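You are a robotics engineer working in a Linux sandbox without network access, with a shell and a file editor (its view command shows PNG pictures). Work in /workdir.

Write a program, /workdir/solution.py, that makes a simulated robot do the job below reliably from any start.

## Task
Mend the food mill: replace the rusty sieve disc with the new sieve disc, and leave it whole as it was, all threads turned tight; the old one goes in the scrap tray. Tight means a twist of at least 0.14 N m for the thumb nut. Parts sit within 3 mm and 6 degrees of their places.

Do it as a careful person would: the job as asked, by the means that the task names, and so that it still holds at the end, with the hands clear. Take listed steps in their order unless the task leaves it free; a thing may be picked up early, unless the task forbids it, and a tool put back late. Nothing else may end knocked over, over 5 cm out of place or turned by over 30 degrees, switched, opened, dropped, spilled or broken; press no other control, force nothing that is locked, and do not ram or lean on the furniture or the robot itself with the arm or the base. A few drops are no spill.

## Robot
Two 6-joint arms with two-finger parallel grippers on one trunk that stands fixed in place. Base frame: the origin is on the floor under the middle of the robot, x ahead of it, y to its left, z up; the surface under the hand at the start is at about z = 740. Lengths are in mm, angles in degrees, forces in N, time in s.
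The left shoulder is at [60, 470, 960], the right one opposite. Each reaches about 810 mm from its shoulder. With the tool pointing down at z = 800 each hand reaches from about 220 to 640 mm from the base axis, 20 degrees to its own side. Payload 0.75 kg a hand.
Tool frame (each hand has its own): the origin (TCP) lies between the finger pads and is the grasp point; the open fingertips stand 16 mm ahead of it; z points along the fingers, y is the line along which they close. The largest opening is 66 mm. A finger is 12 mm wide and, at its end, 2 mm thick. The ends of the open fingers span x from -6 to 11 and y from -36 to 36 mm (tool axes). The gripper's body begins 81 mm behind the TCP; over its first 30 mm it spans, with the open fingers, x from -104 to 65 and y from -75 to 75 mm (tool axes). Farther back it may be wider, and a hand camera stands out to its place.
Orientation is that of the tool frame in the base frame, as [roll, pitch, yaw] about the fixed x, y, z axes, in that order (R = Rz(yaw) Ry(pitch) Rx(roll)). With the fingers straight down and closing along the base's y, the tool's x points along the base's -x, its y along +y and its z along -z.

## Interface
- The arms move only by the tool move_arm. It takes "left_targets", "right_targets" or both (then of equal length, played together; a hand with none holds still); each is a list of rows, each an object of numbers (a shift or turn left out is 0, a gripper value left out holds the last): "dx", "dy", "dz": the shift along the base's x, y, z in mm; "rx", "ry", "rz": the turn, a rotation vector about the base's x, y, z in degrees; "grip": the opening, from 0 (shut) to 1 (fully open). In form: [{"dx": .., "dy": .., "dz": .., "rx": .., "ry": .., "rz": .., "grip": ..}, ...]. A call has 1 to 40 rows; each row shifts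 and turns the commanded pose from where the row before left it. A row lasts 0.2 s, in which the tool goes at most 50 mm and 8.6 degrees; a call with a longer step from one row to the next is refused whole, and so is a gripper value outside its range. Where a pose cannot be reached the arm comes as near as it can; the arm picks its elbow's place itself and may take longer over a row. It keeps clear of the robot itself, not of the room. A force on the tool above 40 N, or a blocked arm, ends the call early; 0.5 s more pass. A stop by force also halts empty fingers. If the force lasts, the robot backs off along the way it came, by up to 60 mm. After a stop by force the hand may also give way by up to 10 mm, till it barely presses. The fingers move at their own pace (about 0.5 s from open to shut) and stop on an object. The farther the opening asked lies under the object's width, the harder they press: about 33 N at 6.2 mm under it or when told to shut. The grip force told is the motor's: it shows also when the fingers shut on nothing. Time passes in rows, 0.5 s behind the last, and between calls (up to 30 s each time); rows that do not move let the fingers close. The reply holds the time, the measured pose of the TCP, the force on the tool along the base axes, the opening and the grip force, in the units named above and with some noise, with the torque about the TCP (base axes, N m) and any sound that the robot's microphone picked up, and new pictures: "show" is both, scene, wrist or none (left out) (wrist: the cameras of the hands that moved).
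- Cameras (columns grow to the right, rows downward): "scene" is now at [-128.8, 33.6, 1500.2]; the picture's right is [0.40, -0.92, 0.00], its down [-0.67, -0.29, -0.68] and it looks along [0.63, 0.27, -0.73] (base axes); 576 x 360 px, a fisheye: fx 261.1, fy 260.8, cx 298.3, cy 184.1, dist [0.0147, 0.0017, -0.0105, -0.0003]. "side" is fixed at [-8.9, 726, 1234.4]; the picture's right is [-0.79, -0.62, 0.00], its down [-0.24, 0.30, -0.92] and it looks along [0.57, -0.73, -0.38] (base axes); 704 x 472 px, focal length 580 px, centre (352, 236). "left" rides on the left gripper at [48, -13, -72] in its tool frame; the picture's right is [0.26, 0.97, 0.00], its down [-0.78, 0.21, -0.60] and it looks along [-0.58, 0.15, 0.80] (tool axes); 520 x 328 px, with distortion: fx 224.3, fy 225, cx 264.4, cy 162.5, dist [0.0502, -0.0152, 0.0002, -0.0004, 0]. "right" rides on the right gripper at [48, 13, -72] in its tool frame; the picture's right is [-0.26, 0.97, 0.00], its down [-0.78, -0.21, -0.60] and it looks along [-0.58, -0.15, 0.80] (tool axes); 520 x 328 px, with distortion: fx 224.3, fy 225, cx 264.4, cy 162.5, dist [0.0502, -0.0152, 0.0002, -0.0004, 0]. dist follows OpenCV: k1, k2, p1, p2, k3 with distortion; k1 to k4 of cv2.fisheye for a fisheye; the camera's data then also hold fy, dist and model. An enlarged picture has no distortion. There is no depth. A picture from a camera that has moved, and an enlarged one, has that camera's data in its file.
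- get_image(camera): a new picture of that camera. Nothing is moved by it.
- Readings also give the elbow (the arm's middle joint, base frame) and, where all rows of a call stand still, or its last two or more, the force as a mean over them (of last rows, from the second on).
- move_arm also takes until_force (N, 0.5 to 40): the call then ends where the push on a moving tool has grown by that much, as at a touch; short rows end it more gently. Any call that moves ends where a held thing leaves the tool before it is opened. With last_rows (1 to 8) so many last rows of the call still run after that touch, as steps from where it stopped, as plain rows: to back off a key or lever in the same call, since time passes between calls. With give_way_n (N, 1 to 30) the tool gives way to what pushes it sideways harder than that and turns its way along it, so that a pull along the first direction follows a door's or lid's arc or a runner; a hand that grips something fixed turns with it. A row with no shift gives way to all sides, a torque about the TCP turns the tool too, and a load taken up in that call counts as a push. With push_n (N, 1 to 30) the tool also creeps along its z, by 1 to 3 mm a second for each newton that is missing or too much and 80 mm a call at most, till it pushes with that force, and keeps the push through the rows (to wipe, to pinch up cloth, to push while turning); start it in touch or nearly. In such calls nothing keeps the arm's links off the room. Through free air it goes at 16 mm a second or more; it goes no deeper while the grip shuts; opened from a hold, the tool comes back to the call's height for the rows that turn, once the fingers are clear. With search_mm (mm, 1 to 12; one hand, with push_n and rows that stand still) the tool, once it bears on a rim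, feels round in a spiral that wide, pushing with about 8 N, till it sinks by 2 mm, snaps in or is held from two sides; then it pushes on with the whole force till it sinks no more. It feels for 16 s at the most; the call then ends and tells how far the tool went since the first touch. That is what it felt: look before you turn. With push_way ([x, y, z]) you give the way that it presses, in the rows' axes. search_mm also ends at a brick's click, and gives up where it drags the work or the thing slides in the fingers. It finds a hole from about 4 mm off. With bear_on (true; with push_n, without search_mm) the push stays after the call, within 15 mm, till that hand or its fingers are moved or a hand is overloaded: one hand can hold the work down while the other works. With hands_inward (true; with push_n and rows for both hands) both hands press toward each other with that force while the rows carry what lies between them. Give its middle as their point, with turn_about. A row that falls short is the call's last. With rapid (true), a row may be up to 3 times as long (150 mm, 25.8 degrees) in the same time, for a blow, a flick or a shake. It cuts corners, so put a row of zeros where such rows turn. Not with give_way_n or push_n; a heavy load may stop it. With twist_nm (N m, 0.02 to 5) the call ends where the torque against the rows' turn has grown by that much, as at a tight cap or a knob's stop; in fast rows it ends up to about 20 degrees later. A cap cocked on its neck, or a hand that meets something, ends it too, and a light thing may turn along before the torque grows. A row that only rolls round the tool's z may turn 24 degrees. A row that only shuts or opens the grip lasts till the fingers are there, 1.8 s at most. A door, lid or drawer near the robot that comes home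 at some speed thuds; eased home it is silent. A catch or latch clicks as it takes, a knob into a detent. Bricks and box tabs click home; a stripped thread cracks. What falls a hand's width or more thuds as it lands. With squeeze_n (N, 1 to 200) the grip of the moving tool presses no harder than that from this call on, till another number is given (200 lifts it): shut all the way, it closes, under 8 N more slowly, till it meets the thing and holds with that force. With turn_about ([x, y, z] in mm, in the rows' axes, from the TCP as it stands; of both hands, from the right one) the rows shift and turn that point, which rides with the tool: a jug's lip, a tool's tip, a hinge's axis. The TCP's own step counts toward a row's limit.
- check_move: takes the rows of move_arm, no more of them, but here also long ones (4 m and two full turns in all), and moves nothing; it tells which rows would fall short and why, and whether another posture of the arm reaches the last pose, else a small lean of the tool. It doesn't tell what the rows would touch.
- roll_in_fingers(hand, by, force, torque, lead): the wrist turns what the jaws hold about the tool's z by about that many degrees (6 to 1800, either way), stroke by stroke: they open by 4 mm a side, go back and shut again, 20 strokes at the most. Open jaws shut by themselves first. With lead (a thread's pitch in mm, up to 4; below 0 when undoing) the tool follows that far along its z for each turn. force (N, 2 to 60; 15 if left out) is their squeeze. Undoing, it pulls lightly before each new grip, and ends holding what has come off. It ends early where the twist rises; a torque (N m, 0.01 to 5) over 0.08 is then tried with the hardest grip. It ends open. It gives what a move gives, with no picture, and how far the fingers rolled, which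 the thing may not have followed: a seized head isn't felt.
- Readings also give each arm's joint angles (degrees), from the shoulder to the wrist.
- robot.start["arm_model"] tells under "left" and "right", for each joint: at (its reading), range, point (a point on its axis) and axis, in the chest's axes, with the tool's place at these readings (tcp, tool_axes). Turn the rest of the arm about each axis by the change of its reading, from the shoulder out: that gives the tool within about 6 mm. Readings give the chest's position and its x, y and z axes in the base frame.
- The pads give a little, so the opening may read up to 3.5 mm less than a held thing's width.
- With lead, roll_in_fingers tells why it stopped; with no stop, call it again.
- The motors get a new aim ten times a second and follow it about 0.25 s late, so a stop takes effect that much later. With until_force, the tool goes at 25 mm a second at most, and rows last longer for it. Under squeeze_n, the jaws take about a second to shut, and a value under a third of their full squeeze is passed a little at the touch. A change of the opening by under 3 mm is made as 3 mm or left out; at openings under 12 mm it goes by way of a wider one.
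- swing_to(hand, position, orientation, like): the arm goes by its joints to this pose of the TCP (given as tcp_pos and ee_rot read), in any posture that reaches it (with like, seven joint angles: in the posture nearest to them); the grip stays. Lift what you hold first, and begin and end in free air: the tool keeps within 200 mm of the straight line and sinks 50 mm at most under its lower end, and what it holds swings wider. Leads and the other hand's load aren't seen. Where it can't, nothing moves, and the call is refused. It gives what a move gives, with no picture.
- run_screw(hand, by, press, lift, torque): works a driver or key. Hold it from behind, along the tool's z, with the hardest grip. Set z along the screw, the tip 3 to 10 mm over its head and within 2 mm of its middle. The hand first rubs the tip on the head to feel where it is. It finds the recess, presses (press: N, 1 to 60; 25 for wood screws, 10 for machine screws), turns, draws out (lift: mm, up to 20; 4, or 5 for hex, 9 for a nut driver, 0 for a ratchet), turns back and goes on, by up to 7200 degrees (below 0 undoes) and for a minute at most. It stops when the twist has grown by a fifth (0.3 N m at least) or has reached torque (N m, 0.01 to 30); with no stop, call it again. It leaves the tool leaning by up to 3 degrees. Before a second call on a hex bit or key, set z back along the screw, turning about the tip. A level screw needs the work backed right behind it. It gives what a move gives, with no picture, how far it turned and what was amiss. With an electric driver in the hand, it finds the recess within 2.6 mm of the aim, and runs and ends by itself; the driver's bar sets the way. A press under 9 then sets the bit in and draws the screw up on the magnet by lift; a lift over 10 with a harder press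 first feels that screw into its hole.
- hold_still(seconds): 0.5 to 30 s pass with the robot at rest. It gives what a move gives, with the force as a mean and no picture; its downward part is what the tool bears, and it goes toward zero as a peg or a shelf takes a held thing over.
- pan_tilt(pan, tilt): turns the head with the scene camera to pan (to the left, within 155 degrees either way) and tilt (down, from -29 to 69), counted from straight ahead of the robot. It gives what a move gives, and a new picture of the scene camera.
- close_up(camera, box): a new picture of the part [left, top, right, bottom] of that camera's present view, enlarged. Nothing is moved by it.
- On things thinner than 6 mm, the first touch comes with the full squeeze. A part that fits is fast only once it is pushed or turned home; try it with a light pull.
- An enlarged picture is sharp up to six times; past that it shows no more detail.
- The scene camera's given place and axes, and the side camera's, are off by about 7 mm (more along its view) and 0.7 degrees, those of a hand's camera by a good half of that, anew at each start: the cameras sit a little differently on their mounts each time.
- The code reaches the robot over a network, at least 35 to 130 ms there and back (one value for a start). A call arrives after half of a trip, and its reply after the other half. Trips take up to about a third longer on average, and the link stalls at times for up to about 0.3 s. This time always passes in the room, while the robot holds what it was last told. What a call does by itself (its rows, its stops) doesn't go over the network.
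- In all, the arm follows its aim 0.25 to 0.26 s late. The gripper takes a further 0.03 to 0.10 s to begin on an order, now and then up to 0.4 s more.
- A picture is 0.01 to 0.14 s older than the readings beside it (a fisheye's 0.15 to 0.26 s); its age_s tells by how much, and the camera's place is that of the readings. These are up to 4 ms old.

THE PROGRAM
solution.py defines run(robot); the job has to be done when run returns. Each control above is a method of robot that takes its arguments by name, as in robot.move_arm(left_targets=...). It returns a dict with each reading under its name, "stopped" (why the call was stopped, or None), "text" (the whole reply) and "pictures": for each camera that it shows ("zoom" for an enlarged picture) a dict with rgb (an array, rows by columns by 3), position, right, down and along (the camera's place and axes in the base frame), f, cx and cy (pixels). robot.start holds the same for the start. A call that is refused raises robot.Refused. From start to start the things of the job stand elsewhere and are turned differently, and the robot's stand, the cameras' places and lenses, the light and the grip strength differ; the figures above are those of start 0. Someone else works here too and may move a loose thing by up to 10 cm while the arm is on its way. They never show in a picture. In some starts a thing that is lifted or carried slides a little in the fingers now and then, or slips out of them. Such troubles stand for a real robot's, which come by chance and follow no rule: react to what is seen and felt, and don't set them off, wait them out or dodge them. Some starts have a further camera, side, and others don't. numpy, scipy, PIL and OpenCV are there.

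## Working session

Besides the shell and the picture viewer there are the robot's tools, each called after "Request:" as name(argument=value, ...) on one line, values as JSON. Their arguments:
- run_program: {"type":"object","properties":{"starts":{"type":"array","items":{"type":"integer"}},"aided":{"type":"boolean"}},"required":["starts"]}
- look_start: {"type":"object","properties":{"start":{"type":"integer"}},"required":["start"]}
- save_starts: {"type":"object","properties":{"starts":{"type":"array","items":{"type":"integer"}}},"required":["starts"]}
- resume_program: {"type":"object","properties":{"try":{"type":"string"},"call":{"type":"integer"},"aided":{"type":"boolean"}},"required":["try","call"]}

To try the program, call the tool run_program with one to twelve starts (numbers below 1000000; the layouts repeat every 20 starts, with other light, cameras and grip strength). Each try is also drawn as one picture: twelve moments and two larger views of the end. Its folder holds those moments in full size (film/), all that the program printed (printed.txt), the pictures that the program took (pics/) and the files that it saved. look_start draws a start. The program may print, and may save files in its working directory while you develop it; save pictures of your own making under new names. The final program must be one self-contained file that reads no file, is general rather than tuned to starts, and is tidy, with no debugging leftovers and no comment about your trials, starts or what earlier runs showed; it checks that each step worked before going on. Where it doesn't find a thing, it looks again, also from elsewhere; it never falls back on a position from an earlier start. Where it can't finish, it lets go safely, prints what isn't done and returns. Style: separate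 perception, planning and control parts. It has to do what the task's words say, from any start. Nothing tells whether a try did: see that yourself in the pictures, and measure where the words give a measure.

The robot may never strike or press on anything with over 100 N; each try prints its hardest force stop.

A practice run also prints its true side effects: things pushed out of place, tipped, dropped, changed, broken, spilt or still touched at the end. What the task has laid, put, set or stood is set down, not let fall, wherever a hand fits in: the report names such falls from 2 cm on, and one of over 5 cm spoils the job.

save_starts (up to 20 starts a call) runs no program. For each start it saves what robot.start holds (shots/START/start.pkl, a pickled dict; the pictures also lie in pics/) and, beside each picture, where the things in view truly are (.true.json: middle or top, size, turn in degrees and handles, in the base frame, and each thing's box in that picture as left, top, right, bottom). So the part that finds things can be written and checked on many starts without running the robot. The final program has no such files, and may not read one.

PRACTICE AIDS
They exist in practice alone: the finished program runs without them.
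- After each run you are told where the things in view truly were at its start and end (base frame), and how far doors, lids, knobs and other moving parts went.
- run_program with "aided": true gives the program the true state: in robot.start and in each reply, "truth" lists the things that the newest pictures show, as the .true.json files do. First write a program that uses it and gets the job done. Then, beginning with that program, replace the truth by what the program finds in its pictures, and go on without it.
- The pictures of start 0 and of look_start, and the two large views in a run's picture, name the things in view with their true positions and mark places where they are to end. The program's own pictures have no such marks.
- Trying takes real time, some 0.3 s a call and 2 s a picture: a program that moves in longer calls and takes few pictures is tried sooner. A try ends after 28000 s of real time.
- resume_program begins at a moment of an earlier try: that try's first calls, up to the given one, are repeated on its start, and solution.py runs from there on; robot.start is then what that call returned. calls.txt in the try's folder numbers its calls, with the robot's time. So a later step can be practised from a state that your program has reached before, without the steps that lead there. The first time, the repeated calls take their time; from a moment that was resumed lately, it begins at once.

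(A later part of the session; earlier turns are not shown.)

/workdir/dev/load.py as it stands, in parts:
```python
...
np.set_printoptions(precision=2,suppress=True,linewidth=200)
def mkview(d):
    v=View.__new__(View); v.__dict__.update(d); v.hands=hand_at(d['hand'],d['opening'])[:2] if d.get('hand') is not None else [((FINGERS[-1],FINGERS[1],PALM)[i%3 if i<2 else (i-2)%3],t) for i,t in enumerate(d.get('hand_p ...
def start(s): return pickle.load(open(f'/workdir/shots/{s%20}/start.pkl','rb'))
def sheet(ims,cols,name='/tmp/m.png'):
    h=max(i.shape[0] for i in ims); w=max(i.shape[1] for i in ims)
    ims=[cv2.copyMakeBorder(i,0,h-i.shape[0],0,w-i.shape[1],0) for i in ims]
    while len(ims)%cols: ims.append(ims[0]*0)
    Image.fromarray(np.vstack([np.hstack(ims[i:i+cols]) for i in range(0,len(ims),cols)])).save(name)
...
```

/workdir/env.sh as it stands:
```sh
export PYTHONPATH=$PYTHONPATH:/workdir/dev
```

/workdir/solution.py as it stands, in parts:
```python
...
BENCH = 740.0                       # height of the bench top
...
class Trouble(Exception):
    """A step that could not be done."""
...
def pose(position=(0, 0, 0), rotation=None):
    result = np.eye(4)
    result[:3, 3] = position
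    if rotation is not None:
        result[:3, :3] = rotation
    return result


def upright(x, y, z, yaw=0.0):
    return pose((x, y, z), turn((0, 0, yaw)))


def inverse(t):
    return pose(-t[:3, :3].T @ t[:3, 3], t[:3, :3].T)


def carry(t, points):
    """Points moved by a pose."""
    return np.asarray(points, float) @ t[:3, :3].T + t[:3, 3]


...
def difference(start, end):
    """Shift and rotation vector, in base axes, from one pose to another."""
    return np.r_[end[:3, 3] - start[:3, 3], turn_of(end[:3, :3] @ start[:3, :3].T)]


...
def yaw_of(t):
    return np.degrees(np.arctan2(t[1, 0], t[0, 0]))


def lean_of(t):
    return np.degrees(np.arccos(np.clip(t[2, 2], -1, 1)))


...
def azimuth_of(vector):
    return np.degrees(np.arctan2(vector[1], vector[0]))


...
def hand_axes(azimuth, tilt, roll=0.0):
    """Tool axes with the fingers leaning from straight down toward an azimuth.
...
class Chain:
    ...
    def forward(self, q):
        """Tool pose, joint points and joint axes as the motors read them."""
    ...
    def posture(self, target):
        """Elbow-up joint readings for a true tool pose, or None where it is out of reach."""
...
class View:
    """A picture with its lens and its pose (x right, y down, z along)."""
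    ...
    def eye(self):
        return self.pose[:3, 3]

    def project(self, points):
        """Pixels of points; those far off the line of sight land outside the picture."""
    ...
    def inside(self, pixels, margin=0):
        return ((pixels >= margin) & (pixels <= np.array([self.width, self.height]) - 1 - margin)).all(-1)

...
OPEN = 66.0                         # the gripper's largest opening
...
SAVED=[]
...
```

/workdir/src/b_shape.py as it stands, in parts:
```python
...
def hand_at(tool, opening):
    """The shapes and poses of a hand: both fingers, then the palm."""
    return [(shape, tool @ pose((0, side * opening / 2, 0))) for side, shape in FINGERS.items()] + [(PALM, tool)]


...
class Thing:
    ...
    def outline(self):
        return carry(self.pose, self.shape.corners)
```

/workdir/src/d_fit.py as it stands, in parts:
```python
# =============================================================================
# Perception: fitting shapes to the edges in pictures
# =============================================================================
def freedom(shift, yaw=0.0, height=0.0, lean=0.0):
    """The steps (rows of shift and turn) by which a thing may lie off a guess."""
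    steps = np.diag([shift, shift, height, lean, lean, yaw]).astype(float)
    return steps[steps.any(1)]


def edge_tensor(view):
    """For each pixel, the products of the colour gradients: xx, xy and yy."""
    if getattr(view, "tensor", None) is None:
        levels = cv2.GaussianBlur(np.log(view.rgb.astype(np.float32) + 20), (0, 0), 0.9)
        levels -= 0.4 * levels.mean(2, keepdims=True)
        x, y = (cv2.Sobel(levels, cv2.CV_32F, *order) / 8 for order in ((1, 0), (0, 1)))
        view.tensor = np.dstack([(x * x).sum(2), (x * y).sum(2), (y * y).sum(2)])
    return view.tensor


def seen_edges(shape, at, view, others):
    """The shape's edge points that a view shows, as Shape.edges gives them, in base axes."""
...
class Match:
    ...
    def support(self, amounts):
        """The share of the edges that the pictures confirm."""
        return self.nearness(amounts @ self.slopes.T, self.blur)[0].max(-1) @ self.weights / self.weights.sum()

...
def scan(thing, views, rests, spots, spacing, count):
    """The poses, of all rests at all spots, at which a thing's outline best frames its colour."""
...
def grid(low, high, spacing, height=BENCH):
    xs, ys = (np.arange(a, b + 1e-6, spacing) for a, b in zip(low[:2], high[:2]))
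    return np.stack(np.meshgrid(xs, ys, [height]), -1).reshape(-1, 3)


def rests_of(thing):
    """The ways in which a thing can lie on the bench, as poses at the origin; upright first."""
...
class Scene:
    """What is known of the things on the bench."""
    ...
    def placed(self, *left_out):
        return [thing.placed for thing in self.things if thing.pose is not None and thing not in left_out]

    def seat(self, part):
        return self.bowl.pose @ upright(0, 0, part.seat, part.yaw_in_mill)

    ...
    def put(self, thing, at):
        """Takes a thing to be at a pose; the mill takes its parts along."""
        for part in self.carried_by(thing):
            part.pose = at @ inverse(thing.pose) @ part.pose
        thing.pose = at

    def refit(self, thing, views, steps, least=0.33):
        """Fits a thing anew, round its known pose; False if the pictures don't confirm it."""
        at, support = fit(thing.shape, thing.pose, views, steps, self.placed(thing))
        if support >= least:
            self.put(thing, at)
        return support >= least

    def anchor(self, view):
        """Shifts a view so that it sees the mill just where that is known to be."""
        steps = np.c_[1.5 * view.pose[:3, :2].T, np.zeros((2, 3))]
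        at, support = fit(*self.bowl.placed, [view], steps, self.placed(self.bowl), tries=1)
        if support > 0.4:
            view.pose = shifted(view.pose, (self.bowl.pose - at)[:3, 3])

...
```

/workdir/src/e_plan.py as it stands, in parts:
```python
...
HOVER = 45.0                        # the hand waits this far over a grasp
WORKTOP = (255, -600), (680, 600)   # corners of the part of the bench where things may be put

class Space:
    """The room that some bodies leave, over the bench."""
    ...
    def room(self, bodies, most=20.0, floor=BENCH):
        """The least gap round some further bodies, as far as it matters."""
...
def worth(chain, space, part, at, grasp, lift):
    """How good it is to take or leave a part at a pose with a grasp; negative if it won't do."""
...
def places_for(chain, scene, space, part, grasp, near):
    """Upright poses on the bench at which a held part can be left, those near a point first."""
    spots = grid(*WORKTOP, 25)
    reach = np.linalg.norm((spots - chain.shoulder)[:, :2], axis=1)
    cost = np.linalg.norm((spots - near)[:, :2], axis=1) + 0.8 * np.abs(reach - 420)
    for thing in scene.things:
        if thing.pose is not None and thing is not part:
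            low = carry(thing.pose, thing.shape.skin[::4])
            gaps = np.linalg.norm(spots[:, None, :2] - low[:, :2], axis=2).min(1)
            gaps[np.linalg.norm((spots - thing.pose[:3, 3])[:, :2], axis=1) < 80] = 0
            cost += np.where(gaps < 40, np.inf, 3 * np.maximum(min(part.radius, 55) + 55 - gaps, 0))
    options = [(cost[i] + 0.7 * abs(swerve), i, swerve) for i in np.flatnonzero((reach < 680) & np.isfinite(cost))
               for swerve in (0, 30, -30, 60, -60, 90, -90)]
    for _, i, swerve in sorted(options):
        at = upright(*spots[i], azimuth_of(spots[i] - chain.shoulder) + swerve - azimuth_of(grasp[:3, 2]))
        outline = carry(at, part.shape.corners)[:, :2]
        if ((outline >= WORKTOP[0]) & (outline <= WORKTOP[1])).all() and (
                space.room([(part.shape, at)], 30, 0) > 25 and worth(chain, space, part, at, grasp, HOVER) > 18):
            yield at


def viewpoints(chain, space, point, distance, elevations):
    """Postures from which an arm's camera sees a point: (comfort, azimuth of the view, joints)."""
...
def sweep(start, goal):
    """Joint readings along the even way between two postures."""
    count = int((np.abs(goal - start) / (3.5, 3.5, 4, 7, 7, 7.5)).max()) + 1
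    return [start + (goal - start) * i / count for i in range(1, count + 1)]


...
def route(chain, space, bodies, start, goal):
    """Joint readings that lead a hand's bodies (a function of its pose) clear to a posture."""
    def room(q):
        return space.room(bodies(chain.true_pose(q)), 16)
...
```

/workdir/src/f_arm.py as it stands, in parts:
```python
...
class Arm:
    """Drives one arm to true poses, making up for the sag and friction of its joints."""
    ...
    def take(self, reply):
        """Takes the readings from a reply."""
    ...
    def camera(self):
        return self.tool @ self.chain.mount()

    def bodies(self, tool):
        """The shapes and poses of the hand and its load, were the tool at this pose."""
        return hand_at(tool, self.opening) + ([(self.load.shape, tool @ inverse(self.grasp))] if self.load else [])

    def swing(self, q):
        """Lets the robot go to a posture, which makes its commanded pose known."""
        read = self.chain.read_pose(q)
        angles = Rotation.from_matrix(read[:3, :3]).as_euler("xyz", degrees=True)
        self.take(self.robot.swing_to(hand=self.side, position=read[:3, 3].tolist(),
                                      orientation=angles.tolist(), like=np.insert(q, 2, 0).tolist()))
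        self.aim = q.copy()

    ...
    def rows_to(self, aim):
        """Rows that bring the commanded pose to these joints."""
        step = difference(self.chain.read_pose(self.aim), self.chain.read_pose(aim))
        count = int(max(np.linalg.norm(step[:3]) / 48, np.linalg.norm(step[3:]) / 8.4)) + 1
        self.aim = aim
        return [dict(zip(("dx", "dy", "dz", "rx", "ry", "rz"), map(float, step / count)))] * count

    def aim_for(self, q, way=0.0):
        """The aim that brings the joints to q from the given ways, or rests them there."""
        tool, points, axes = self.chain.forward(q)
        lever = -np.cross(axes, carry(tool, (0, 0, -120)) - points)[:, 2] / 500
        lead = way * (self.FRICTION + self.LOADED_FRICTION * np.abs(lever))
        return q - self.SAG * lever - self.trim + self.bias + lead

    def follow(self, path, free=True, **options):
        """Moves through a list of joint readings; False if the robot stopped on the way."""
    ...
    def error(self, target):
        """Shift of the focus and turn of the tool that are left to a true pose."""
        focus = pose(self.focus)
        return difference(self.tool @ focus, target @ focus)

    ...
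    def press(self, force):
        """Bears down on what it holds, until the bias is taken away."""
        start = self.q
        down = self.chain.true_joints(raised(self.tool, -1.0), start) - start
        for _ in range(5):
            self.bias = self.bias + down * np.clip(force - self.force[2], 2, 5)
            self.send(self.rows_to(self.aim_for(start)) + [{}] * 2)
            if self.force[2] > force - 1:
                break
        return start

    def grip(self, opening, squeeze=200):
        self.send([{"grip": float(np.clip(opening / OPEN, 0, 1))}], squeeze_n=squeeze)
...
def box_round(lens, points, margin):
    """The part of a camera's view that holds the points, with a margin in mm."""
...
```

```bash
cd /workdir && python - <<'E'
import re
def sub(f,a,b,n=1):
    s=open(f).read(); assert s.count(a)>=1,(f,a); open(f,'w').write(s.replace(a,b) if n==0 else s.replace(a,b,n))
# planning
sub('src/e_plan.py','WORKTOP = (255, -600), (680, 600)','WORKTOP = (238, -600), (680, 600)')
sub('src/e_plan.py','spots = grid(*WORKTOP, 25)','spots = grid(*WORKTOP, 20)')
sub('src/e_plan.py','space.room([(part.shape, at)], 30, 0) > 25 and worth(chain, space, part, at, grasp, HOVER) > 18):','space.room([(part.shape, at)], 30, 0) > 18 and worth(chain, space, part, at, grasp, HOVER) > 16):')
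# control
sub('src/f_arm.py','''        count = int(max(np.linalg.norm(step[:3]) / 48, np.linalg.norm(step[3:]) / 8.4)) + 1
''','''        rolls = np.abs(aim - self.aim)[:5].max() < 0.01
        count = int(max(np.linalg.norm(step[:3]) / 48, np.linalg.norm(step[3:]) / (23.5 if rolls else 8.4))) + 1
''')
sub('src/f_arm.py','''                break
        return start
''','''                break
        self.bias = self.bias + self.aim - self.aim_for(self.q)
''')
sub('src/f_arm.py','''    def swing(self, q):''','''    def spine(self, q):
        """Points from the elbow to the fingers."""
        tool, points, _ = self.chain.forward(q)
        wrist = carry(tool, (0, 0, -200))
        return np.vstack([np.linspace(points[2], wrist, 8), np.linspace(wrist, tool[:3, 3], 6)])

    def swing(self, q):''')
E
cat > src/g_team.py <<'E'


class Team:
    """Both arms, and their ways round the things and round each other."""

    def __init__(self, robot, scene):
        self.scene = scene
        self.arms = [Arm(robot, "right"), Arm(robot, "left")]

    def other(self, arm):
        return self.arms[arm is self.arms[0]]

    def nearest_first(self, point):
        return sorted(self.arms, key=lambda arm: np.linalg.norm(arm.chain.shoulder - point))

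    def things(self, *left_out):
        """The room that the things on the bench leave."""
        return Space(self.scene.placed(*left_out, *(arm.load for arm in self.arms)))

    def gap(self, arm, q):
        """How near an arm in a posture would be to the other one."""
        other = self.other(arm)
        return np.linalg.norm(arm.spine(q)[:, None] - other.spine(other.q), axis=2).min()

    def travel(self, arm, q):
        """Brings an arm to a posture; the other one makes way if it has to."""
        if q is None:
            raise Trouble(f"the {arm.side} arm can't reach its goal")
        other = self.other(arm)
        if min(self.gap(arm, between) for between in sweep(arm.q, q)) < 170:
            self.go(other, resting_posture(other.chain))
        self.go(arm, q)

    def go(self, arm, q):
        other = self.other(arm)
        space = Space(self.scene.placed(arm.load, other.load) + other.bodies(other.tool))
        if not arm.follow(route(arm.chain, space, arm.bodies, arm.q, q)):
            raise Trouble(f"the {arm.side} arm was stopped on its way")

    def rest(self):
        for arm in self.arms:
            if np.abs(arm.q - resting_posture(arm.chain)).max() > 3:
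                self.go(arm, resting_posture(arm.chain))
E
cat >> src/e_plan.py <<'E'


def resting_posture(chain):
    """Where an arm waits, out of the way and out of the head's sight."""
    return chain.posture(pose((300, 430 * np.sign(chain.shoulder[1]), 1050), hand_axes(0, 0)))


def calibration_postures(chain, space):
    """Postures that show the bench from many sides, with each joint at many angles."""
    side = np.sign(chain.shoulder[1])
    for x, y, z, azimuth, tilt, roll in [
            (330, 380, 1000, 40, 0, 0), (400, 430, 930, -20, 20, -70), (300, 330, 920, 100, 22, 110),
            (430, 300, 1040, 40, 25, 130), (380, 200, 1000, 80, 25, 100), (300, 160, 1060, -60, 15, -10),
            (400, 80, 1010, 60, 15, 0), (330, 30, 1000, 40, 25, -130), (420, 150, 1060, -10, 25, -160),
            (400, 280, 950, -60, 28, -130), (440, 380, 960, 40, 25, 140), (290, 250, 1080, 210, 20, -170)]:
        tools = [pose((x, side * y, z + more), hand_axes(-side * azimuth, tilt, -side * roll)) for more in (0, 40)]
        for tool in tools:
            if chain.room(chain.posture(tool)) > 3 and space.room(hand_at(tool, OPEN), 40) > 35:
                yield chain.posture(tool)
                break
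E
cat > src/h_eyes.py <<'E'


# =============================================================================
# Looking: which pictures to take, and what to learn from them
# =============================================================================

class Eyes:
    """Takes pictures and keeps the scene up to date."""

    def __init__(self, robot, team, scene):
        self.robot, self.team, self.scene = robot, team, scene

    def look(self, arm, points=None, margin=12.0):
        view, other = arm.look(points, margin), self.team.other(arm)
        view.hands += hand_at(other.tool, other.opening)
        return view

    def overviews(self):
        """Enlarged pictures of the bench from the head, with the arms out of the way."""
        self.team.rest()
        lens = View(self.robot.pan_tilt(pan=0, tilt=52)["pictures"]["scene"])
        return [View(self.robot.close_up(camera="scene", box=box_round(
            lens, box((220, 800), (y - 260, y + 260), (BENCH, BENCH + 100)), 0))["pictures"]["zoom"])
                for y in (-370, 0, 370)]

    def sightings(self, thing, views, rests, low=(230, -640), high=(820, 640)):
        """The poses that a thing may have, by each of these views alone: best first, with their support."""
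        spacing = float(np.clip(thing.radius / 6, 3, 10))
        turns = [upright(0, 0, 0, yaw) @ rest for rest in rests
                 for yaw in np.arange(0, 360 if lean_of(rest) % 179 > 1 else max(thing.period, 1), 8)]
        spots, found = grid(low, high, spacing), []
        for view in views:
            seen = spots[view.inside(view.project(spots), 10)]
            for guess in scan(thing, [view], turns, seen, spacing, 4) if len(seen) else []:
                found.append(fit(thing.shape, guess, [view], freedom(1.3 * spacing, 6), self.scene.placed(thing)))
        return sorted(found, key=lambda entry: -entry[1])

    def survey(self):
        """Finds the things, calibrates the arms, and learns how the mill is put together."""
        scene = self.scene
        for arm in self.team.arms:
            arm.swing(resting_posture(arm.chain))
        views = self.overviews()
        for thing in (scene.bowl, scene.leaflet, scene.tray, scene.new):
            found = self.sightings(thing, views, [np.eye(4)])
            if found and found[0][1] > 0.25:
                thing.pose = found[0][0]
        self.calibrate()
        views = self.inspect(scene.bowl) or self.find(scene.bowl)
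        for part in (scene.bridge, scene.nut, scene.old, scene.crank, scene.paddle):
            part.in_mill, part.pose = True, scene.seat(part)
            if part in (scene.crank, scene.paddle):
                part.pose, _ = max((fit(part.shape, part.pose @ upright(0, 0, 0, yaw), views, freedom(1, 9, 1, 3),
                                        scene.placed(part), 1) for yaw in range(0, part.period, 15)),
                                   key=lambda entry: entry[1])
                part.yaw_in_mill = yaw_of(inverse(scene.bowl.pose) @ part.pose)

    def calibrate(self):
        views = []
        for arm in self.team.arms:
            for q in calibration_postures(arm.chain, self.team.things()):
                self.team.travel(arm, q)
                views.append(arm.look())
            self.team.travel(arm, resting_posture(arm.chain))
        if calibrate({arm.side: arm.chain for arm in self.team.arms}, views) > 0.6:
            raise Trouble("the hands' cameras could not be calibrated")

    def inspect(self, thing):
        """Looks at a thing from two sides; gives the views if they confirm it near its pose."""
        if thing.pose is None:
            return None
        middle = thing.outline.mean(0) if thing is not self.scene.bowl else carry(thing.pose, (0, 0, 90))
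        views, sides = [], []
        for arm in self.team.nearest_first(middle):
            options = viewpoints(arm.chain, self.team.things(), middle, 190 + min(thing.radius, 100), (40, 55))
            for shift in (30, 5) if options else ():
                _, side, q = max(options, key=lambda option: option[0] + sum(
                    25 * abs(np.sin(np.radians(option[1] - side))) for side in sides))
                self.team.travel(arm, q)
                sides.append(side)
                views.append(self.look(arm, thing.outline, shift + 5))
                if not self.scene.refit(thing, views, freedom(shift, shift / 4 + 2)):
                    return None
            if views:
                return views

    def find(self, thing):
        """Looks all over for a thing that isn't where it was."""
        for guess, _ in self.sightings(thing, self.overviews(), rests_of(thing))[:4]:
            self.scene.put(thing, guess)
            views = self.inspect(thing)
            if views:
                return views
        raise Trouble(f"the {thing.name} is nowhere to be seen")

    def post(self, worker):
        """Has the other arm watch the top of the mill, across the worker's line of sight."""
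        watcher = self.team.other(worker)
        top = carry(self.scene.bowl.pose, (0, 0, 140))
        along = azimuth_of(top - worker.camera[:3, 3])
        x, y, depth = carry(inverse(watcher.camera), top)
        if (260 < depth < 350 and max(abs(x), abs(y + 0.25 * depth)) < 40
                and abs(np.sin(np.radians(azimuth_of(top - watcher.camera[:3, 3]) - along))) > 0.7):
            return watcher
        options = [(comfort + 30 * abs(np.sin(np.radians(side - along))), q) for comfort, side, q
                   in viewpoints(watcher.chain, self.team.things(), top, 310, (20, 28))
                   if self.team.gap(watcher, q) > 190]
        if not options:
            raise Trouble("there is no place from which to watch the mill")
        self.team.travel(watcher, max(options, key=lambda option: option[0])[1])
        return watcher

    def watch(self, watcher, *parts):
        """A picture of the mill's upper half and of these parts."""
        top = carry(self.scene.bowl.pose, box((-100, 100), (-70, 70), (RIM,)))
        return self.look(watcher, np.vstack([top, carry(self.scene.bowl.pose, [(0, 0, TIP + 10)]),
                                             *[part.outline for part in parts]]), 5)

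    def follow_mill(self, views, shift):
        """Fits the mill anew, and makes the views agree on it; False if they don't show it there."""
        scene = self.scene
        if not any(scene.refit(scene.bowl, [view], freedom(shift, shift / 2 + 1)) for view in views):
            return False
        for view in views:
            scene.anchor(view)
        if len(views) > 1:
            scene.refit(scene.bowl, views, freedom(1, 1))
        return True

    def check_grip(self, arm, views, share=1.0):
        """Sees how the held part sits in the fingers; False if the views don't show it there."""
        part = arm.load
        if not self.scene.refit(part, views, share * slips(part, arm.tool), least=0.28):
            return False
        arm.grasp = inverse(part.pose) @ arm.tool
        return True
E
python - <<'E'
def sub(f,a,b,n=1):
    s=open(f).read(); assert s.count(a)>=1,(f,a); open(f,'w').write(s.replace(a,b) if n==0 else s.replace(a,b,n))
sub('/workdir/src/d_fit.py','''def edge_tensor(view):
    """For each pixel, the products of the colour gradients: xx, xy and yy."""
    if getattr(view, "tensor", None) is None:''','''def slips(part, tool):
    """The steps by which a part may have slid between the pads."""
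    x, y, z = tool[:3, :3].T
    turns = np.array([12 * y, 2 * x, 10 * part.pose[:3, 2]])[:3 if part.period else 2]
    swings = np.radians(np.cross(turns, -part.grip * part.pose[:3, 2]))
    return np.vstack([np.c_[[6 * x, y, 6 * z], np.zeros((3, 3))], np.c_[swings, turns]])


def edge_tensor(view):
    """For each pixel, the products of the colour gradients: xx, xy and yy."""
    if view.tensor is None:''')
sub('/workdir/src/d_fit.py','''        steps = np.c_[1.5 * view.pose[:3, :2].T, np.zeros((2, 3))]''','''        steps = np.c_[3 * view.pose[:3, :2].T, np.zeros((2, 3))]''')
E
cat > dev/spy.py <<'E'


# ---------------------------------------------------------------- development only
import pickle, time as _time, os, traceback
np.set_printoptions(precision=2,suppress=True,linewidth=220)
LOG=open('log.txt','w'); DEPTH=[0]; SAVED=[]; CALLS=[0]; TRUTH={}; T0=_time.time(); JOB=[None]
def P(*a): print('%4d %s'%(CALLS[0],'  '*DEPTH[0]),*a,file=LOG,flush=True)
def brief(x):
    if isinstance(x,Thing): return x.name
    if isinstance(x,Arm): return x.side
    if isinstance(x,View): return 'V%s'%getattr(x,'n','?')
    if isinstance(x,np.ndarray) and x.shape==(4,4): return '<%.1f %.1f %.1f y%.1f l%.1f>'%(*x[:3,3],yaw_of(x),lean_of(x))
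    if isinstance(x,np.ndarray): return str(x) if x.size<8 else 'arr'
    if isinstance(x,(list,tuple)): return '['+','.join(brief(i) for i in x[:5])+']'
    if isinstance(x,(float,np.floating)): return '%.2f'%x
    if isinstance(x,(int,str,bool,np.bool_,np.integer)) or x is None: return str(x)
    return type(x).__name__
def spy(cls,*names,after=None,quiet=False):
    for name in names:
        def make(f,name):
            def g(self,*a,**k):
                head='%s(%s)'%(name,', '.join(brief(x) for x in ([self] if isinstance(self,Arm) else [])+list(a)))
                if not quiet: P(head)
                DEPTH[0]+=1
                try: r=f(self,*a,**k)
                except Exception as e:
                    DEPTH[0]-=1; P('!!',name,type(e).__name__,brief(list(e.args))); raise
                DEPTH[0]-=1
                extra=after(self,*a) if after else ''
                if quiet: P(head,'->',brief(r),extra)
                elif r is not None or extra: P('=',name,brief(r),extra)
                return r
            return g
        if hasattr(cls,name): setattr(cls,name,make(getattr(cls,name),name))
_init=View.__init__
def _vinit(self,picture):
    _init(self,picture)
    if picture.get('_new'):
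        picture['_new']=False; self.n=len(SAVED); self.call=CALLS[0]; SAVED.append(self)
View.__init__=_vinit
_fit=fit; LAST=[None]
def fit(shape,guess,views,steps,others=(),tries=2):
    r=_fit(shape,guess,views,steps,others,tries); LAST[0]=(difference(guess,r[0]),r[1])
    name=[t.name for t in JOB[0].scene.things if t.shape is shape] if JOB[0] else []
    if name and QUIET[0]==0:
        for v in views: v.__dict__.setdefault('fits',{})[name[0]]=(guess,r[0],r[1],steps,[([t.name for t in JOB[0].scene.things if t.shape is o[0]][0],o[1]) for o in others])
    return r
QUIET=[0]
class Robot:
    def __init__(self,robot): self.robot=robot; self.start=robot.start; self.Refused=robot.Refused
    def __getattr__(self,name):
        f=getattr(self.robot,name)
        def g(**k):
            CALLS[0]+=1; r=f(**k)
            for p in (r.get('pictures') or {}).values(): p['_new']=True
            for t in r.get('truth') or []: TRUTH.setdefault(t['name'],{}).update(t,call=CALLS[0])
            if r.get('stopped'): P('STOP',name,r['stopped'])
            if r.get('sound'): P('SOUND',r['sound'])
            return r
        return g
def tell(*names):
    out=[]
    for n,t in TRUTH.items():
        if any(k in n for k in names) and t['call']>CALLS[0]-12: out.append('%s %s y%s t%s'%(n.split()[-1] if 'rusty' not in n else 'rusty',[int(v) for v in t.get('centre') or t.get('top')],t.get('yaw'),t.get('tilt')))
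    return ' T: '+'; '.join(out) if out else ''
def save_views():
    out=[]
    for v in SAVED:
        d={k:x for k,x in v.__dict__.items() if k not in('hands','tensor','rgb')}; d['hand_poses']=[t for _,t in v.hands]
        d['png']=cv2.imencode('.png',np.ascontiguousarray(v.rgb))[1]; out.append(d)
    pickle.dump(out,open('views.pkl','wb'))
STATES={}
def checkpoint(job,name):
    STATES[CALLS[0]]=dict(name=name,things={t.name:{k:v for k,v in t.__dict__.items() if k in('pose','in_mill','yaw_in_mill')} for t in job.scene.things},
        arms=[dict(chain=dict(a.chain.__dict__),aim=a.aim.copy(),trim=a.trim.copy(),bias=a.bias.copy(),grasp=a.grasp,load=a.load and a.load.name) for a in job.team.arms])
    pickle.dump(STATES,open('states.pkl','wb')); P('CHECKPOINT',name,'%.0fs'%(_time.time()-T0))
def restore(robot,run,call):
    s=int(run.split('start')[1]); st=pickle.load(open('/workdir/shots/%d/start.pkl'%(s%20),'rb')); state=pickle.load(open('/workdir/runs/%s/states.pkl'%run,'rb'))[call]
    CALLS[0]=call; r=robot.hold_still(seconds=.5); st.update({k:v for k,v in r.items() if k not in('pictures','chest position','chest axes')})
    st['pictures']={c:robot.get_image(camera=c)['pictures'][c] for c in('left','right')}
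    robot.start=st; job=Job(robot); by={t.name:t for t in job.scene.things}
    for n,d in state['things'].items(): by[n].__dict__.update(d)
    for a,d in zip(job.team.arms,state['arms']):
        a.chain.__dict__.update(d['chain']); a.aim,a.trim,a.bias,a.grasp=d['aim'],d['trim'],d['bias'],d['grasp']; a.load=by.get(d['load']); a.take(r)
    return job
def guarded(f):
    try: f()
    except Exception: P(traceback.format_exc()); print(traceback.format_exc()[-600:])
    finally: save_views(); P('END %.0fs'%(_time.time()-T0))
spy(Scene,'refit',quiet=True,after=lambda s,t,*a:'s%.2f d%s %s'%(LAST[0][1],LAST[0][0],brief(t.pose)))
spy(Scene,'anchor',quiet=True,after=lambda s,*a:'s%.2f d%s'%(LAST[0][1],LAST[0][0][:3]))
spy(Eyes,'survey','calibrate','inspect','find','post')
spy(Eyes,'sightings',quiet=True)
spy(Arm,'grip','press','lower',quiet=True,after=lambda s,*a:'F%s'%s.force)
spy(Arm,'settle',quiet=True,after=lambda s,t,*a:str(s.error(t)))
_cal=calibrate
def calibrate(chains,views):
    r=_cal(chains,views); P('calibrated',len(views),r,*[c.errors for c in chains.values()]); return r
E
cat > dev/m_survey.py <<'E'
class Job:
    def __init__(self,robot):
        self.scene=Scene(); self.team=Team(robot,self.scene); self.eyes=Eyes(robot,self.team,self.scene)
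def run(robot):
    robot=Robot(robot); job=JOB[0]=Job(robot)
    def go():
        job.eyes.survey(); checkpoint(job,'surveyed')
        for t in job.scene.things: P(t.name,brief(t.pose),t.yaw_in_mill)
        P(tell('bowl','bridge','crank','paddle'))
        job.eyes.inspect(job.scene.new); job.eyes.inspect(job.scene.tray); job.team.rest()
    guarded(go)
E
cat > dev/mk.sh <<'E'
#!/bin/bash
cd /workdir; cat src/*.py dev/spy.py dev/$1.py > solution.py; python -m py_compile solution.py && python -m pyflakes solution.py 2>/dev/null | head
E
chmod +x dev/mk.sh; dev/mk.sh m_survey; python - <<'E'
s=open('/workdir/dev/load.py').read()
s=s.replace("def mkview(d):\n","def mkview(d):\n    if 'png' in d: d=dict(d,rgb=cv2.imdecode(d['png'],1))\n")
open('/workdir/dev/load.py','w').write(s)
E
```

```text
(no output)
```

Request:
run_program(starts=[1,7,15], aided=true)

```text
start 1: the program ran to its end; ended at 182 s after 70 calls; force stops 0; side effects: none; picture: runs/020_start1/film.png
truly, at the start (base frame, mm): food mill bowl middle [381.0, 5.0, 821.0], turned -121.0 degrees; sieve disc middle [454.0, -295.0, 753.0], turned -134.0 degrees; mill paddle middle [347.0, -43.0, 821.0], turned -121.0 degrees; mill bridge middle [353.0, -33.0, 843.0], turned -121.0 degrees; mill crank middle [327.0, -42.0, 883.0], turned -161.0 degrees; thumb nut middle [353.0, -33.0, 894.0], turned -121.0 degrees; rusty sieve disc middle [353.0, -33.0, 786.0], turned -121.0 degrees; scrap tray top [475.0, 295.0, 744.0], turned -90.0 degrees; scrap tray middle [475.0, 295.0, 752.0], turned -90.0 degrees; leaflet middle [735.0, -155.0, 873.0], turned -83.0 degrees
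truly, at the end (base frame, mm): food mill bowl middle [381.0, 5.0, 821.0], turned -121.0 degrees; sieve disc middle [454.0, -295.0, 753.0], turned -134.0 degrees; mill paddle middle [347.0, -43.0, 821.0], turned -121.0 degrees; mill bridge middle [353.0, -33.0, 843.0], turned -121.0 degrees; mill crank middle [327.0, -42.0, 883.0], turned -161.0 degrees; thumb nut middle [353.0, -33.0, 894.0], turned -121.0 degrees; rusty sieve disc middle [353.0, -33.0, 786.0], turned -121.0 degrees; scrap tray top [475.0, 295.0, 744.0], turned -90.0 degrees; scrap tray middle [475.0, 295.0, 752.0], turned -90.0 degrees

start 7: the program ran to its end; ended at 174 s after 68 calls; force stops 0; side effects: none; picture: runs/020_start7/film.png
truly, at the start (base frame, mm): food mill bowl middle [381.0, -92.0, 821.0], turned -103.0 degrees; sieve disc middle [393.0, -417.0, 753.0], turned -165.0 degrees; mill paddle middle [365.0, -148.0, 821.0], turned -103.0 degrees; mill bridge middle [367.0, -136.0, 843.0], turned -103.0 degrees; mill crank middle [345.0, -154.0, 883.0], turned -142.0 degrees; thumb nut middle [367.0, -136.0, 894.0], turned -103.0 degrees; rusty sieve disc middle [367.0, -136.0, 786.0], turned -103.0 degrees; scrap tray top [425.0, 195.0, 744.0], turned -90.0 degrees; scrap tray middle [425.0, 195.0, 752.0], turned -90.0 degrees; leaflet middle [690.0, -67.0, 873.0], turned -90.0 degrees
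truly, at the end (base frame, mm): food mill bowl middle [381.0, -92.0, 821.0], turned -103.0 degrees; sieve disc middle [393.0, -417.0, 753.0], turned -165.0 degrees; mill paddle middle [365.0, -148.0, 821.0], turned -103.0 degrees; mill bridge middle [367.0, -136.0, 843.0], turned -103.0 degrees; mill crank middle [345.0, -154.0, 883.0], turned -142.0 degrees; thumb nut middle [367.0, -136.0, 894.0], turned -103.0 degrees; rusty sieve disc middle [367.0, -136.0, 786.0], turned -103.0 degrees; scrap tray top [425.0, 195.0, 744.0], turned -90.0 degrees; scrap tray middle [425.0, 195.0, 752.0], turned -90.0 degrees

start 15: the program ran to its end; ended at 181 s after 70 calls; force stops 0; side effects: none; picture: runs/020_start15/film.png
truly, at the start (base frame, mm): food mill bowl middle [364.0, -108.0, 821.0], turned -88.0 degrees; sieve disc middle [301.0, -399.0, 753.0], turned -35.0 degrees; mill paddle middle [363.0, -166.0, 821.0], turned -88.0 degrees; mill bridge middle [362.0, -154.0, 843.0], turned -88.0 degrees; mill crank middle [345.0, -177.0, 883.0], turned -127.0 degrees; thumb nut middle [362.0, -154.0, 894.0], turned -88.0 degrees; rusty sieve disc middle [362.0, -154.0, 786.0], turned -88.0 degrees; scrap tray top [475.0, 195.0, 744.0], turned -90.0 degrees; scrap tray middle [475.0, 195.0, 752.0], turned -90.0 degrees; leaflet middle [628.0, -137.0, 873.0], turned -94.0 degrees
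truly, at the end (base frame, mm): food mill bowl middle [364.0, -108.0, 821.0], turned -88.0 degrees; sieve disc middle [301.0, -399.0, 753.0], turned -35.0 degrees; mill paddle middle [363.0, -166.0, 821.0], turned -88.0 degrees; mill bridge middle [362.0, -154.0, 843.0], turned -88.0 degrees; mill crank middle [345.0, -177.0, 883.0], turned -127.0 degrees; thumb nut middle [362.0, -154.0, 894.0], turned -88.0 degrees; rusty sieve disc middle [362.0, -154.0, 786.0], turned -88.0 degrees; scrap tray top [475.0, 195.0, 744.0], turned -90.0 degrees; scrap tray middle [475.0, 195.0, 752.0], turned -90.0 degrees
```

```bash
cd /workdir; for s in 1 7 15; do cut -c1-260 runs/020_start$s/log.txt; tail -n 2 runs/020_start$s/calls.txt; done
```

```text
   0  survey()
   6    sightings(food mill, [V1,V2,V3], [<0.0 0.0 0.0 y0.0 l0.0>]) -> [[<350.1 -42.1 740.0 y-119.8 l0.0>,0.34],[<350.2 -42.0 740.0 y116.8 l0.0>,0.28],[<350.1 -42.0 740.0 y-144.1 l0.0>,0.27],[<350.2 -42.0 740.0 y51.1 l0.0>,0.26],[<410.7 257.5 740.0 y103.9 l0.0
   6    sightings(leaflet, [V1,V2,V3], [<0.0 0.0 0.0 y0.0 l0.0>]) -> [[<727.4 -162.0 740.0 y-82.0 l0.0>,0.79],[<727.8 -163.4 740.0 y-82.2 l0.0>,0.61],[<728.1 -165.9 740.0 y97.7 l0.0>,0.42],[<626.7 496.8 740.0 y-88.3 l0.0>,0.26],[<721.6 -295.2 740.0 y-93.7 l0.0
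   6    sightings(scrap tray, [V1,V2,V3], [<0.0 0.0 0.0 y0.0 l0.0>]) -> [[<462.6 278.2 740.0 y0.4 l0.0>,0.54],[<462.2 274.1 740.0 y0.2 l0.0>,0.52],[<685.0 -169.3 740.0 y90.5 l0.0>,0.29],[<644.3 -170.9 740.0 y85.3 l0.0>,0.25],[<414.8 -27.3 740.0 y11.2 l0.0>,0.1
   6    sightings(new disc, [V1,V2,V3], [<0.0 0.0 0.0 y0.0 l0.0>]) -> [[<449.8 -302.6 740.0 y0.0 l0.0>,0.58],[<449.2 -303.0 740.0 y-0.0 l0.0>,0.53],[<439.7 261.0 740.0 y0.0 l0.0>,0.13],[<443.7 259.0 740.0 y0.0 l0.0>,0.09],[<509.9 258.4 740.0 y-0.0 l0.0>,0.08]]
   6    calibrate()
  56      calibrated 24 0.14034132332503832 [ 0.   -0.1  -0.29 -3.63 -0.01  1.07 -0.    0.   -1.76 -0.3   0.01  1.92  4.03  0.3   0.12  0.31  0.23] [ 0.24  0.27 -0.43  2.43  2.61 -5.65 25.16 -0.9  -0.3  -0.36 -0.09  1.25  3.54 -2.11 -0.2  -0.17 -0.05]
  56    inspect(food mill)
  58      refit(food mill, [V28], arr) -> True s0.49 d[12.3  -0.52  0.    0.    0.   -2.28] <362.4 -42.6 740.0 y-122.1 l0.0>
  60      refit(food mill, [V28,V29], arr) -> True s0.50 d[ 0.25  0.4   0.    0.    0.   -0.06] <362.7 -42.2 740.0 y-122.1 l0.0>
  60    = inspect [V28,V29] 
  60  CHECKPOINT surveyed 80s
  60  food mill <362.7 -42.2 740.0 y-122.1 l0.0> 0.0
  60  scrap tray <462.6 278.2 740.0 y0.4 l0.0> 0.0
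  60  leaflet <727.4 -162.0 740.0 y-82.0 l0.0> 0.0
  60  rusty disc <362.7 -42.2 773.0 y-122.1 l0.0> 0.0
  60  new disc <449.8 -302.6 740.0 y0.0 l0.0> 0.0
  60  paddle <362.7 -42.0 776.8 y-122.2 l0.5> -0.04744740171139715
  60  bridge <362.7 -42.2 832.0 y-122.1 l0.0> 0.0
  60  crank <363.0 -42.1 865.2 y-162.3 l2.9> -40.182180667358665
  60  thumb nut <362.7 -42.2 886.0 y-122.1 l0.0> 0.0
  60   T: bowl [381, 5, 821] y-121.0 t0; paddle [347, -43, 821] y-121.0 t0; bridge [353, -33, 843] y-121.0 t0; crank [327, -42, 883] y-161.0 t3
  60  inspect(new disc)
  62    refit(new disc, [V30], arr) -> True s0.61 d[ 8.01 -3.15  0.    0.    0.    0.07] <457.8 -305.8 740.0 y0.1 l0.0>
  64    refit(new disc, [V30,V31], arr) -> True s0.50 d[ 0.67  1.53  0.    0.    0.   -0.01] <458.5 -304.2 740.0 y0.1 l0.0>
  64  = inspect [V30,V31] 
  64  inspect(scrap tray)
  66    refit(scrap tray, [V32], arr) -> True s0.50 d[23.11  6.32  0.    0.    0.   -1.37] <485.7 284.5 740.0 y-1.0 l0.0>
  68    refit(scrap tray, [V32,V33], arr) -> True s0.57 d[ 4.15  0.05  0.    0.    0.   -0.01] <489.8 284.6 740.0 y-1.0 l0.0>
  68  = inspect [V32,V33] 
  70  END 88s
69 176.5 s move_arm
70 181.7 s move_arm
   0  survey()
   6    sightings(food mill, [V1,V2,V3], [<0.0 0.0 0.0 y0.0 l0.0>]) -> [[<362.2 -145.0 740.0 y-102.1 l0.0>,0.37],[<362.7 -146.2 740.0 y-102.5 l0.0>,0.37],[<362.7 -146.2 740.0 y81.9 l0.0>,0.30],[<362.3 -144.8 740.0 y77.3 l0.0>,0.29],[<362.2 -145.2 740.0 y137.7 
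   6    sightings(leaflet, [V1,V2,V3], [<0.0 0.0 0.0 y0.0 l0.0>]) -> [[<668.8 -73.3 740.0 y-89.7 l0.0>,0.60],[<804.8 -193.4 740.0 y179.6 l0.0>,0.42],[<691.1 -295.8 740.0 y-89.7 l0.0>,0.37],[<736.1 305.5 740.0 y90.5 l0.0>,0.33],[<689.9 -73.5 740.0 y90.1 l0.0>,0
   6    sightings(scrap tray, [V1,V2,V3], [<0.0 0.0 0.0 y0.0 l0.0>]) -> [[<416.8 188.0 740.0 y90.5 l0.0>,0.52],[<416.7 188.3 740.0 y90.2 l0.0>,0.50],[<425.5 -179.7 740.0 y18.0 l0.0>,0.20],[<412.2 -174.2 740.0 y37.8 l0.0>,0.19],[<670.0 -170.0 740.0 y88.0 l0.0>,
   6    sightings(new disc, [V1,V2,V3], [<0.0 0.0 0.0 y0.0 l0.0>]) -> [[<469.0 -137.6 740.0 y0.0 l0.0>,0.59],[<390.3 -428.8 740.0 y0.0 l0.0>,0.52],[<475.7 -108.2 740.0 y0.0 l0.0>,0.18],[<393.9 168.0 740.0 y0.0 l0.0>,0.18],[<392.1 168.2 740.0 y0.0 l0.0>,0.14]] 
   6    calibrate()
  56      calibrated 24 0.129168870887229 [-0.   -0.26 -0.74  3.43  2.35 -0.68  0.   -0.   -2.    0.28  0.52  2.33 -4.7  -8.05 -0.45  0.12  0.06] [ -2.43  -0.39  -0.18   4.49  -0.76  -2.66 -24.56   5.58  -1.36  -0.12   0.33  -4.21  -0.95   1.09   0.1    0.11  
  56    inspect(food mill)
  58      refit(food mill, [V28], arr) -> True s0.50 d[-5.02 17.25  0.    0.    0.    0.85] <357.2 -127.7 740.0 y-101.3 l0.0>
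  60      refit(food mill, [V28,V29], arr) -> True s0.50 d[ 0.03  0.25  0.    0.    0.   -0.14] <357.2 -127.5 740.0 y-101.4 l0.0>
  60    = inspect [V28,V29] 
  60  CHECKPOINT surveyed 81s
  60  food mill <357.2 -127.5 740.0 y-101.4 l0.0> 0.0
  60  scrap tray <416.8 188.0 740.0 y90.5 l0.0> 0.0
  60  leaflet <668.8 -73.3 740.0 y-89.7 l0.0> 0.0
  60  rusty disc <357.2 -127.5 773.0 y-101.4 l0.0> 0.0
  60  new disc <469.0 -137.6 740.0 y0.0 l0.0> 0.0
  60  paddle <357.1 -127.5 777.1 y-101.5 l0.5> -0.03989095665898535
  60  bridge <357.2 -127.5 832.0 y-101.4 l0.0> 0.0
  60  crank <357.3 -127.3 865.4 y-141.1 l2.2> -39.644591581693795
  60  thumb nut <357.2 -127.5 886.0 y-101.4 l0.0> 0.0
  60   T: bowl [381, -92, 821] y-103.0 t0; paddle [365, -148, 821] y-103.0 t0; bridge [367, -136, 843] y-103.0 t0; crank [345, -154, 883] y-142.0 t3
  60  inspect(new disc)
  62    refit(new disc, [V30], arr) -> False s0.06 d[-12.55   8.26   0.     0.     0.     0.  ] <469.0 -137.6 740.0 y0.0 l0.0>
  62  inspect(scrap tray)
  64    refit(scrap tray, [V31], arr) -> True s0.65 d[-8.67 16.79  0.    0.    0.    0.49] <408.1 204.8 740.0 y91.0 l0.0>
  66    refit(scrap tray, [V31,V32], arr) -> True s0.52 d[0.25 0.1  0.   0.   0.   0.09] <408.4 204.9 740.0 y91.1 l0.0>
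  66  = inspect [V31,V32] 
  68  END 88s
67 168.8 s move_arm
68 173.8 s move_arm
   0  survey()
   6    sightings(food mill, [V1,V2,V3], [<0.0 0.0 0.0 y0.0 l0.0>]) -> [[<372.0 -152.3 740.0 y-86.8 l0.0>,0.44],[<372.1 -152.6 740.0 y-86.7 l0.0>,0.42],[<372.1 -152.2 740.0 y92.4 l0.0>,0.37],[<372.1 -152.3 740.0 y153.3 l0.0>,0.36],[<372.1 -152.6 740.0 y105.7 l
   6    sightings(leaflet, [V1,V2,V3], [<0.0 0.0 0.0 y0.0 l0.0>]) -> [[<638.4 -135.5 740.0 y-92.7 l0.0>,0.72],[<638.2 -130.3 740.0 y-92.9 l0.0>,0.56],[<754.2 -134.2 740.0 y87.1 l0.0>,0.43],[<639.4 -174.4 740.0 y-93.3 l0.0>,0.37],[<793.8 -312.6 740.0 y91.1 l0.0
   6    sightings(scrap tray, [V1,V2,V3], [<0.0 0.0 0.0 y0.0 l0.0>]) -> [[<479.3 198.2 740.0 y0.6 l0.0>,0.62],[<479.3 198.3 740.0 y0.6 l0.0>,0.56],[<604.0 -167.9 740.0 y86.7 l0.0>,0.33],[<431.3 -161.9 740.0 y93.2 l0.0>,0.20],[<680.0 -170.0 740.0 y88.0 l0.0>,0.
   6    sightings(new disc, [V1,V2,V3], [<0.0 0.0 0.0 y0.0 l0.0>]) -> [[<312.3 -399.4 740.0 y-0.0 l0.0>,0.56],[<586.3 -297.4 740.0 y-0.0 l0.0>,0.49],[<605.1 35.0 740.0 y0.1 l0.0>,0.46],[<523.2 178.0 740.0 y-0.1 l0.0>,0.16],[<457.6 182.7 740.0 y-0.0 l0.0>,0.13]
   6    calibrate()
  56      calibrated 24 0.18629764027900542 [-0.    0.03 -0.26  3.23 -0.31  1.51  0.   -0.   -0.56  0.09  0.06 -2.03 -1.27 -1.11  0.05 -0.36 -0.23] [ -1.04  -0.22   0.1    0.3    0.28   1.46 -13.42   1.91  -0.54  -0.03   0.15   2.47  -1.7    6.2   -0.08   0.24
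  56    inspect(food mill)
  58      refit(food mill, [V28], arr) -> True s0.54 d[-13.62   5.76   0.     0.     0.     0.44] <358.4 -146.5 740.0 y-86.3 l0.0>
  60      refit(food mill, [V28,V29], arr) -> True s0.52 d[-0.02 -0.09  0.    0.    0.   -0.17] <358.4 -146.6 740.0 y-86.5 l0.0>
  60    = inspect [V28,V29] 
  60  CHECKPOINT surveyed 78s
  60  food mill <358.4 -146.6 740.0 y-86.5 l0.0> 0.0
  60  scrap tray <479.3 198.2 740.0 y0.6 l0.0> 0.0
  60  leaflet <638.4 -135.5 740.0 y-92.7 l0.0> 0.0
  60  rusty disc <358.4 -146.6 773.0 y-86.5 l0.0> 0.0
  60  new disc <312.3 -399.4 740.0 y-0.0 l0.0> 0.0
  60  paddle <358.5 -146.6 777.1 y33.2 l0.3> 119.69483763797047
  60  bridge <358.4 -146.6 832.0 y-86.5 l0.0> 0.0
  60  crank <358.4 -146.2 865.3 y-126.5 l2.4> -40.03631495495518
  60  thumb nut <358.4 -146.6 886.0 y-86.5 l0.0> 0.0
  60   T: bowl [364, -108, 821] y-88.0 t0; paddle [363, -166, 821] y-88.0 t0; bridge [362, -154, 843] y-88.0 t0; crank [345, -177, 883] y-127.0 t3
  60  inspect(new disc)
  62    refit(new disc, [V30], arr) -> True s0.64 d[-12.09   7.59   0.     0.     0.    -0.01] <300.2 -391.9 740.0 y-0.1 l0.0>
  64    refit(new disc, [V30,V31], arr) -> True s0.48 d[ 1.2  -1.    0.    0.    0.    0.01] <301.4 -392.9 740.0 y-0.1 l0.0>
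  64  = inspect [V30,V31] 
  64  inspect(scrap tray)
  66    refit(scrap tray, [V32], arr) -> True s0.64 d[-15.57   6.23   0.     0.     0.     0.46] <463.8 204.4 740.0 y1.1 l0.0>
  68    refit(scrap tray, [V32,V33], arr) -> True s0.46 d[ 0.2  -1.34  0.    0.    0.    0.01] <464.0 203.1 740.0 y1.1 l0.0>
  68  = inspect [V32,V33] 
  70  END 87s
69 175.6 s move_arm
70 180.8 s move_arm
```

```bash
cd /workdir && . ./env.sh && cat > dev/sv.py <<'E'
from load import *
import sys
run=sys.argv[1]; vs=views(run); sc=Scene(); by={t.name:t for t in sc.things}; ims=[]
K=float(sys.argv[3]) if len(sys.argv)>3 else 1.2
for n in eval(sys.argv[2]):
    v=[x for x in vs if x.n==n][0]; fits=getattr(v,'fits',{})
    k=K*520/max(v.rgb.shape[:2])
    im=cv2.resize((255*(v.rgb/255.)**.7).astype(np.uint8),None,fx=k,fy=k,interpolation=cv2.INTER_CUBIC); txt='V%d c%d %s'%(n,v.call,v.side)
    for i,(name,(g,at,s,steps,others)) in enumerate(fits.items()):
        p,a,t,l=seen_edges(by[name].shape,at,v,[(by[o].shape,t) for o,t in others])
        for x in (v.project(p)+.5)*k-.5: cv2.circle(im,tuple(np.round(x*16).astype(int)),14,[(0,255,0),(255,0,255),(0,255,255),(255,255,0)][i%4],-1,cv2.LINE_AA,4)
        txt+=' %s %.2f'%(name.split()[-1],s)
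    cv2.putText(im,txt,(4,16),0,0.5,(0,0,0),3); cv2.putText(im,txt,(4,16),0,0.5,(255,255,0),1); ims.append(im)
sheet(ims,min(len(ims),int(sys.argv[4]) if len(sys.argv)>4 else 3))
E
python dev/sv.py 020_start1 "[28,29,30,31,32,33]"
```

```text
(no output)
```

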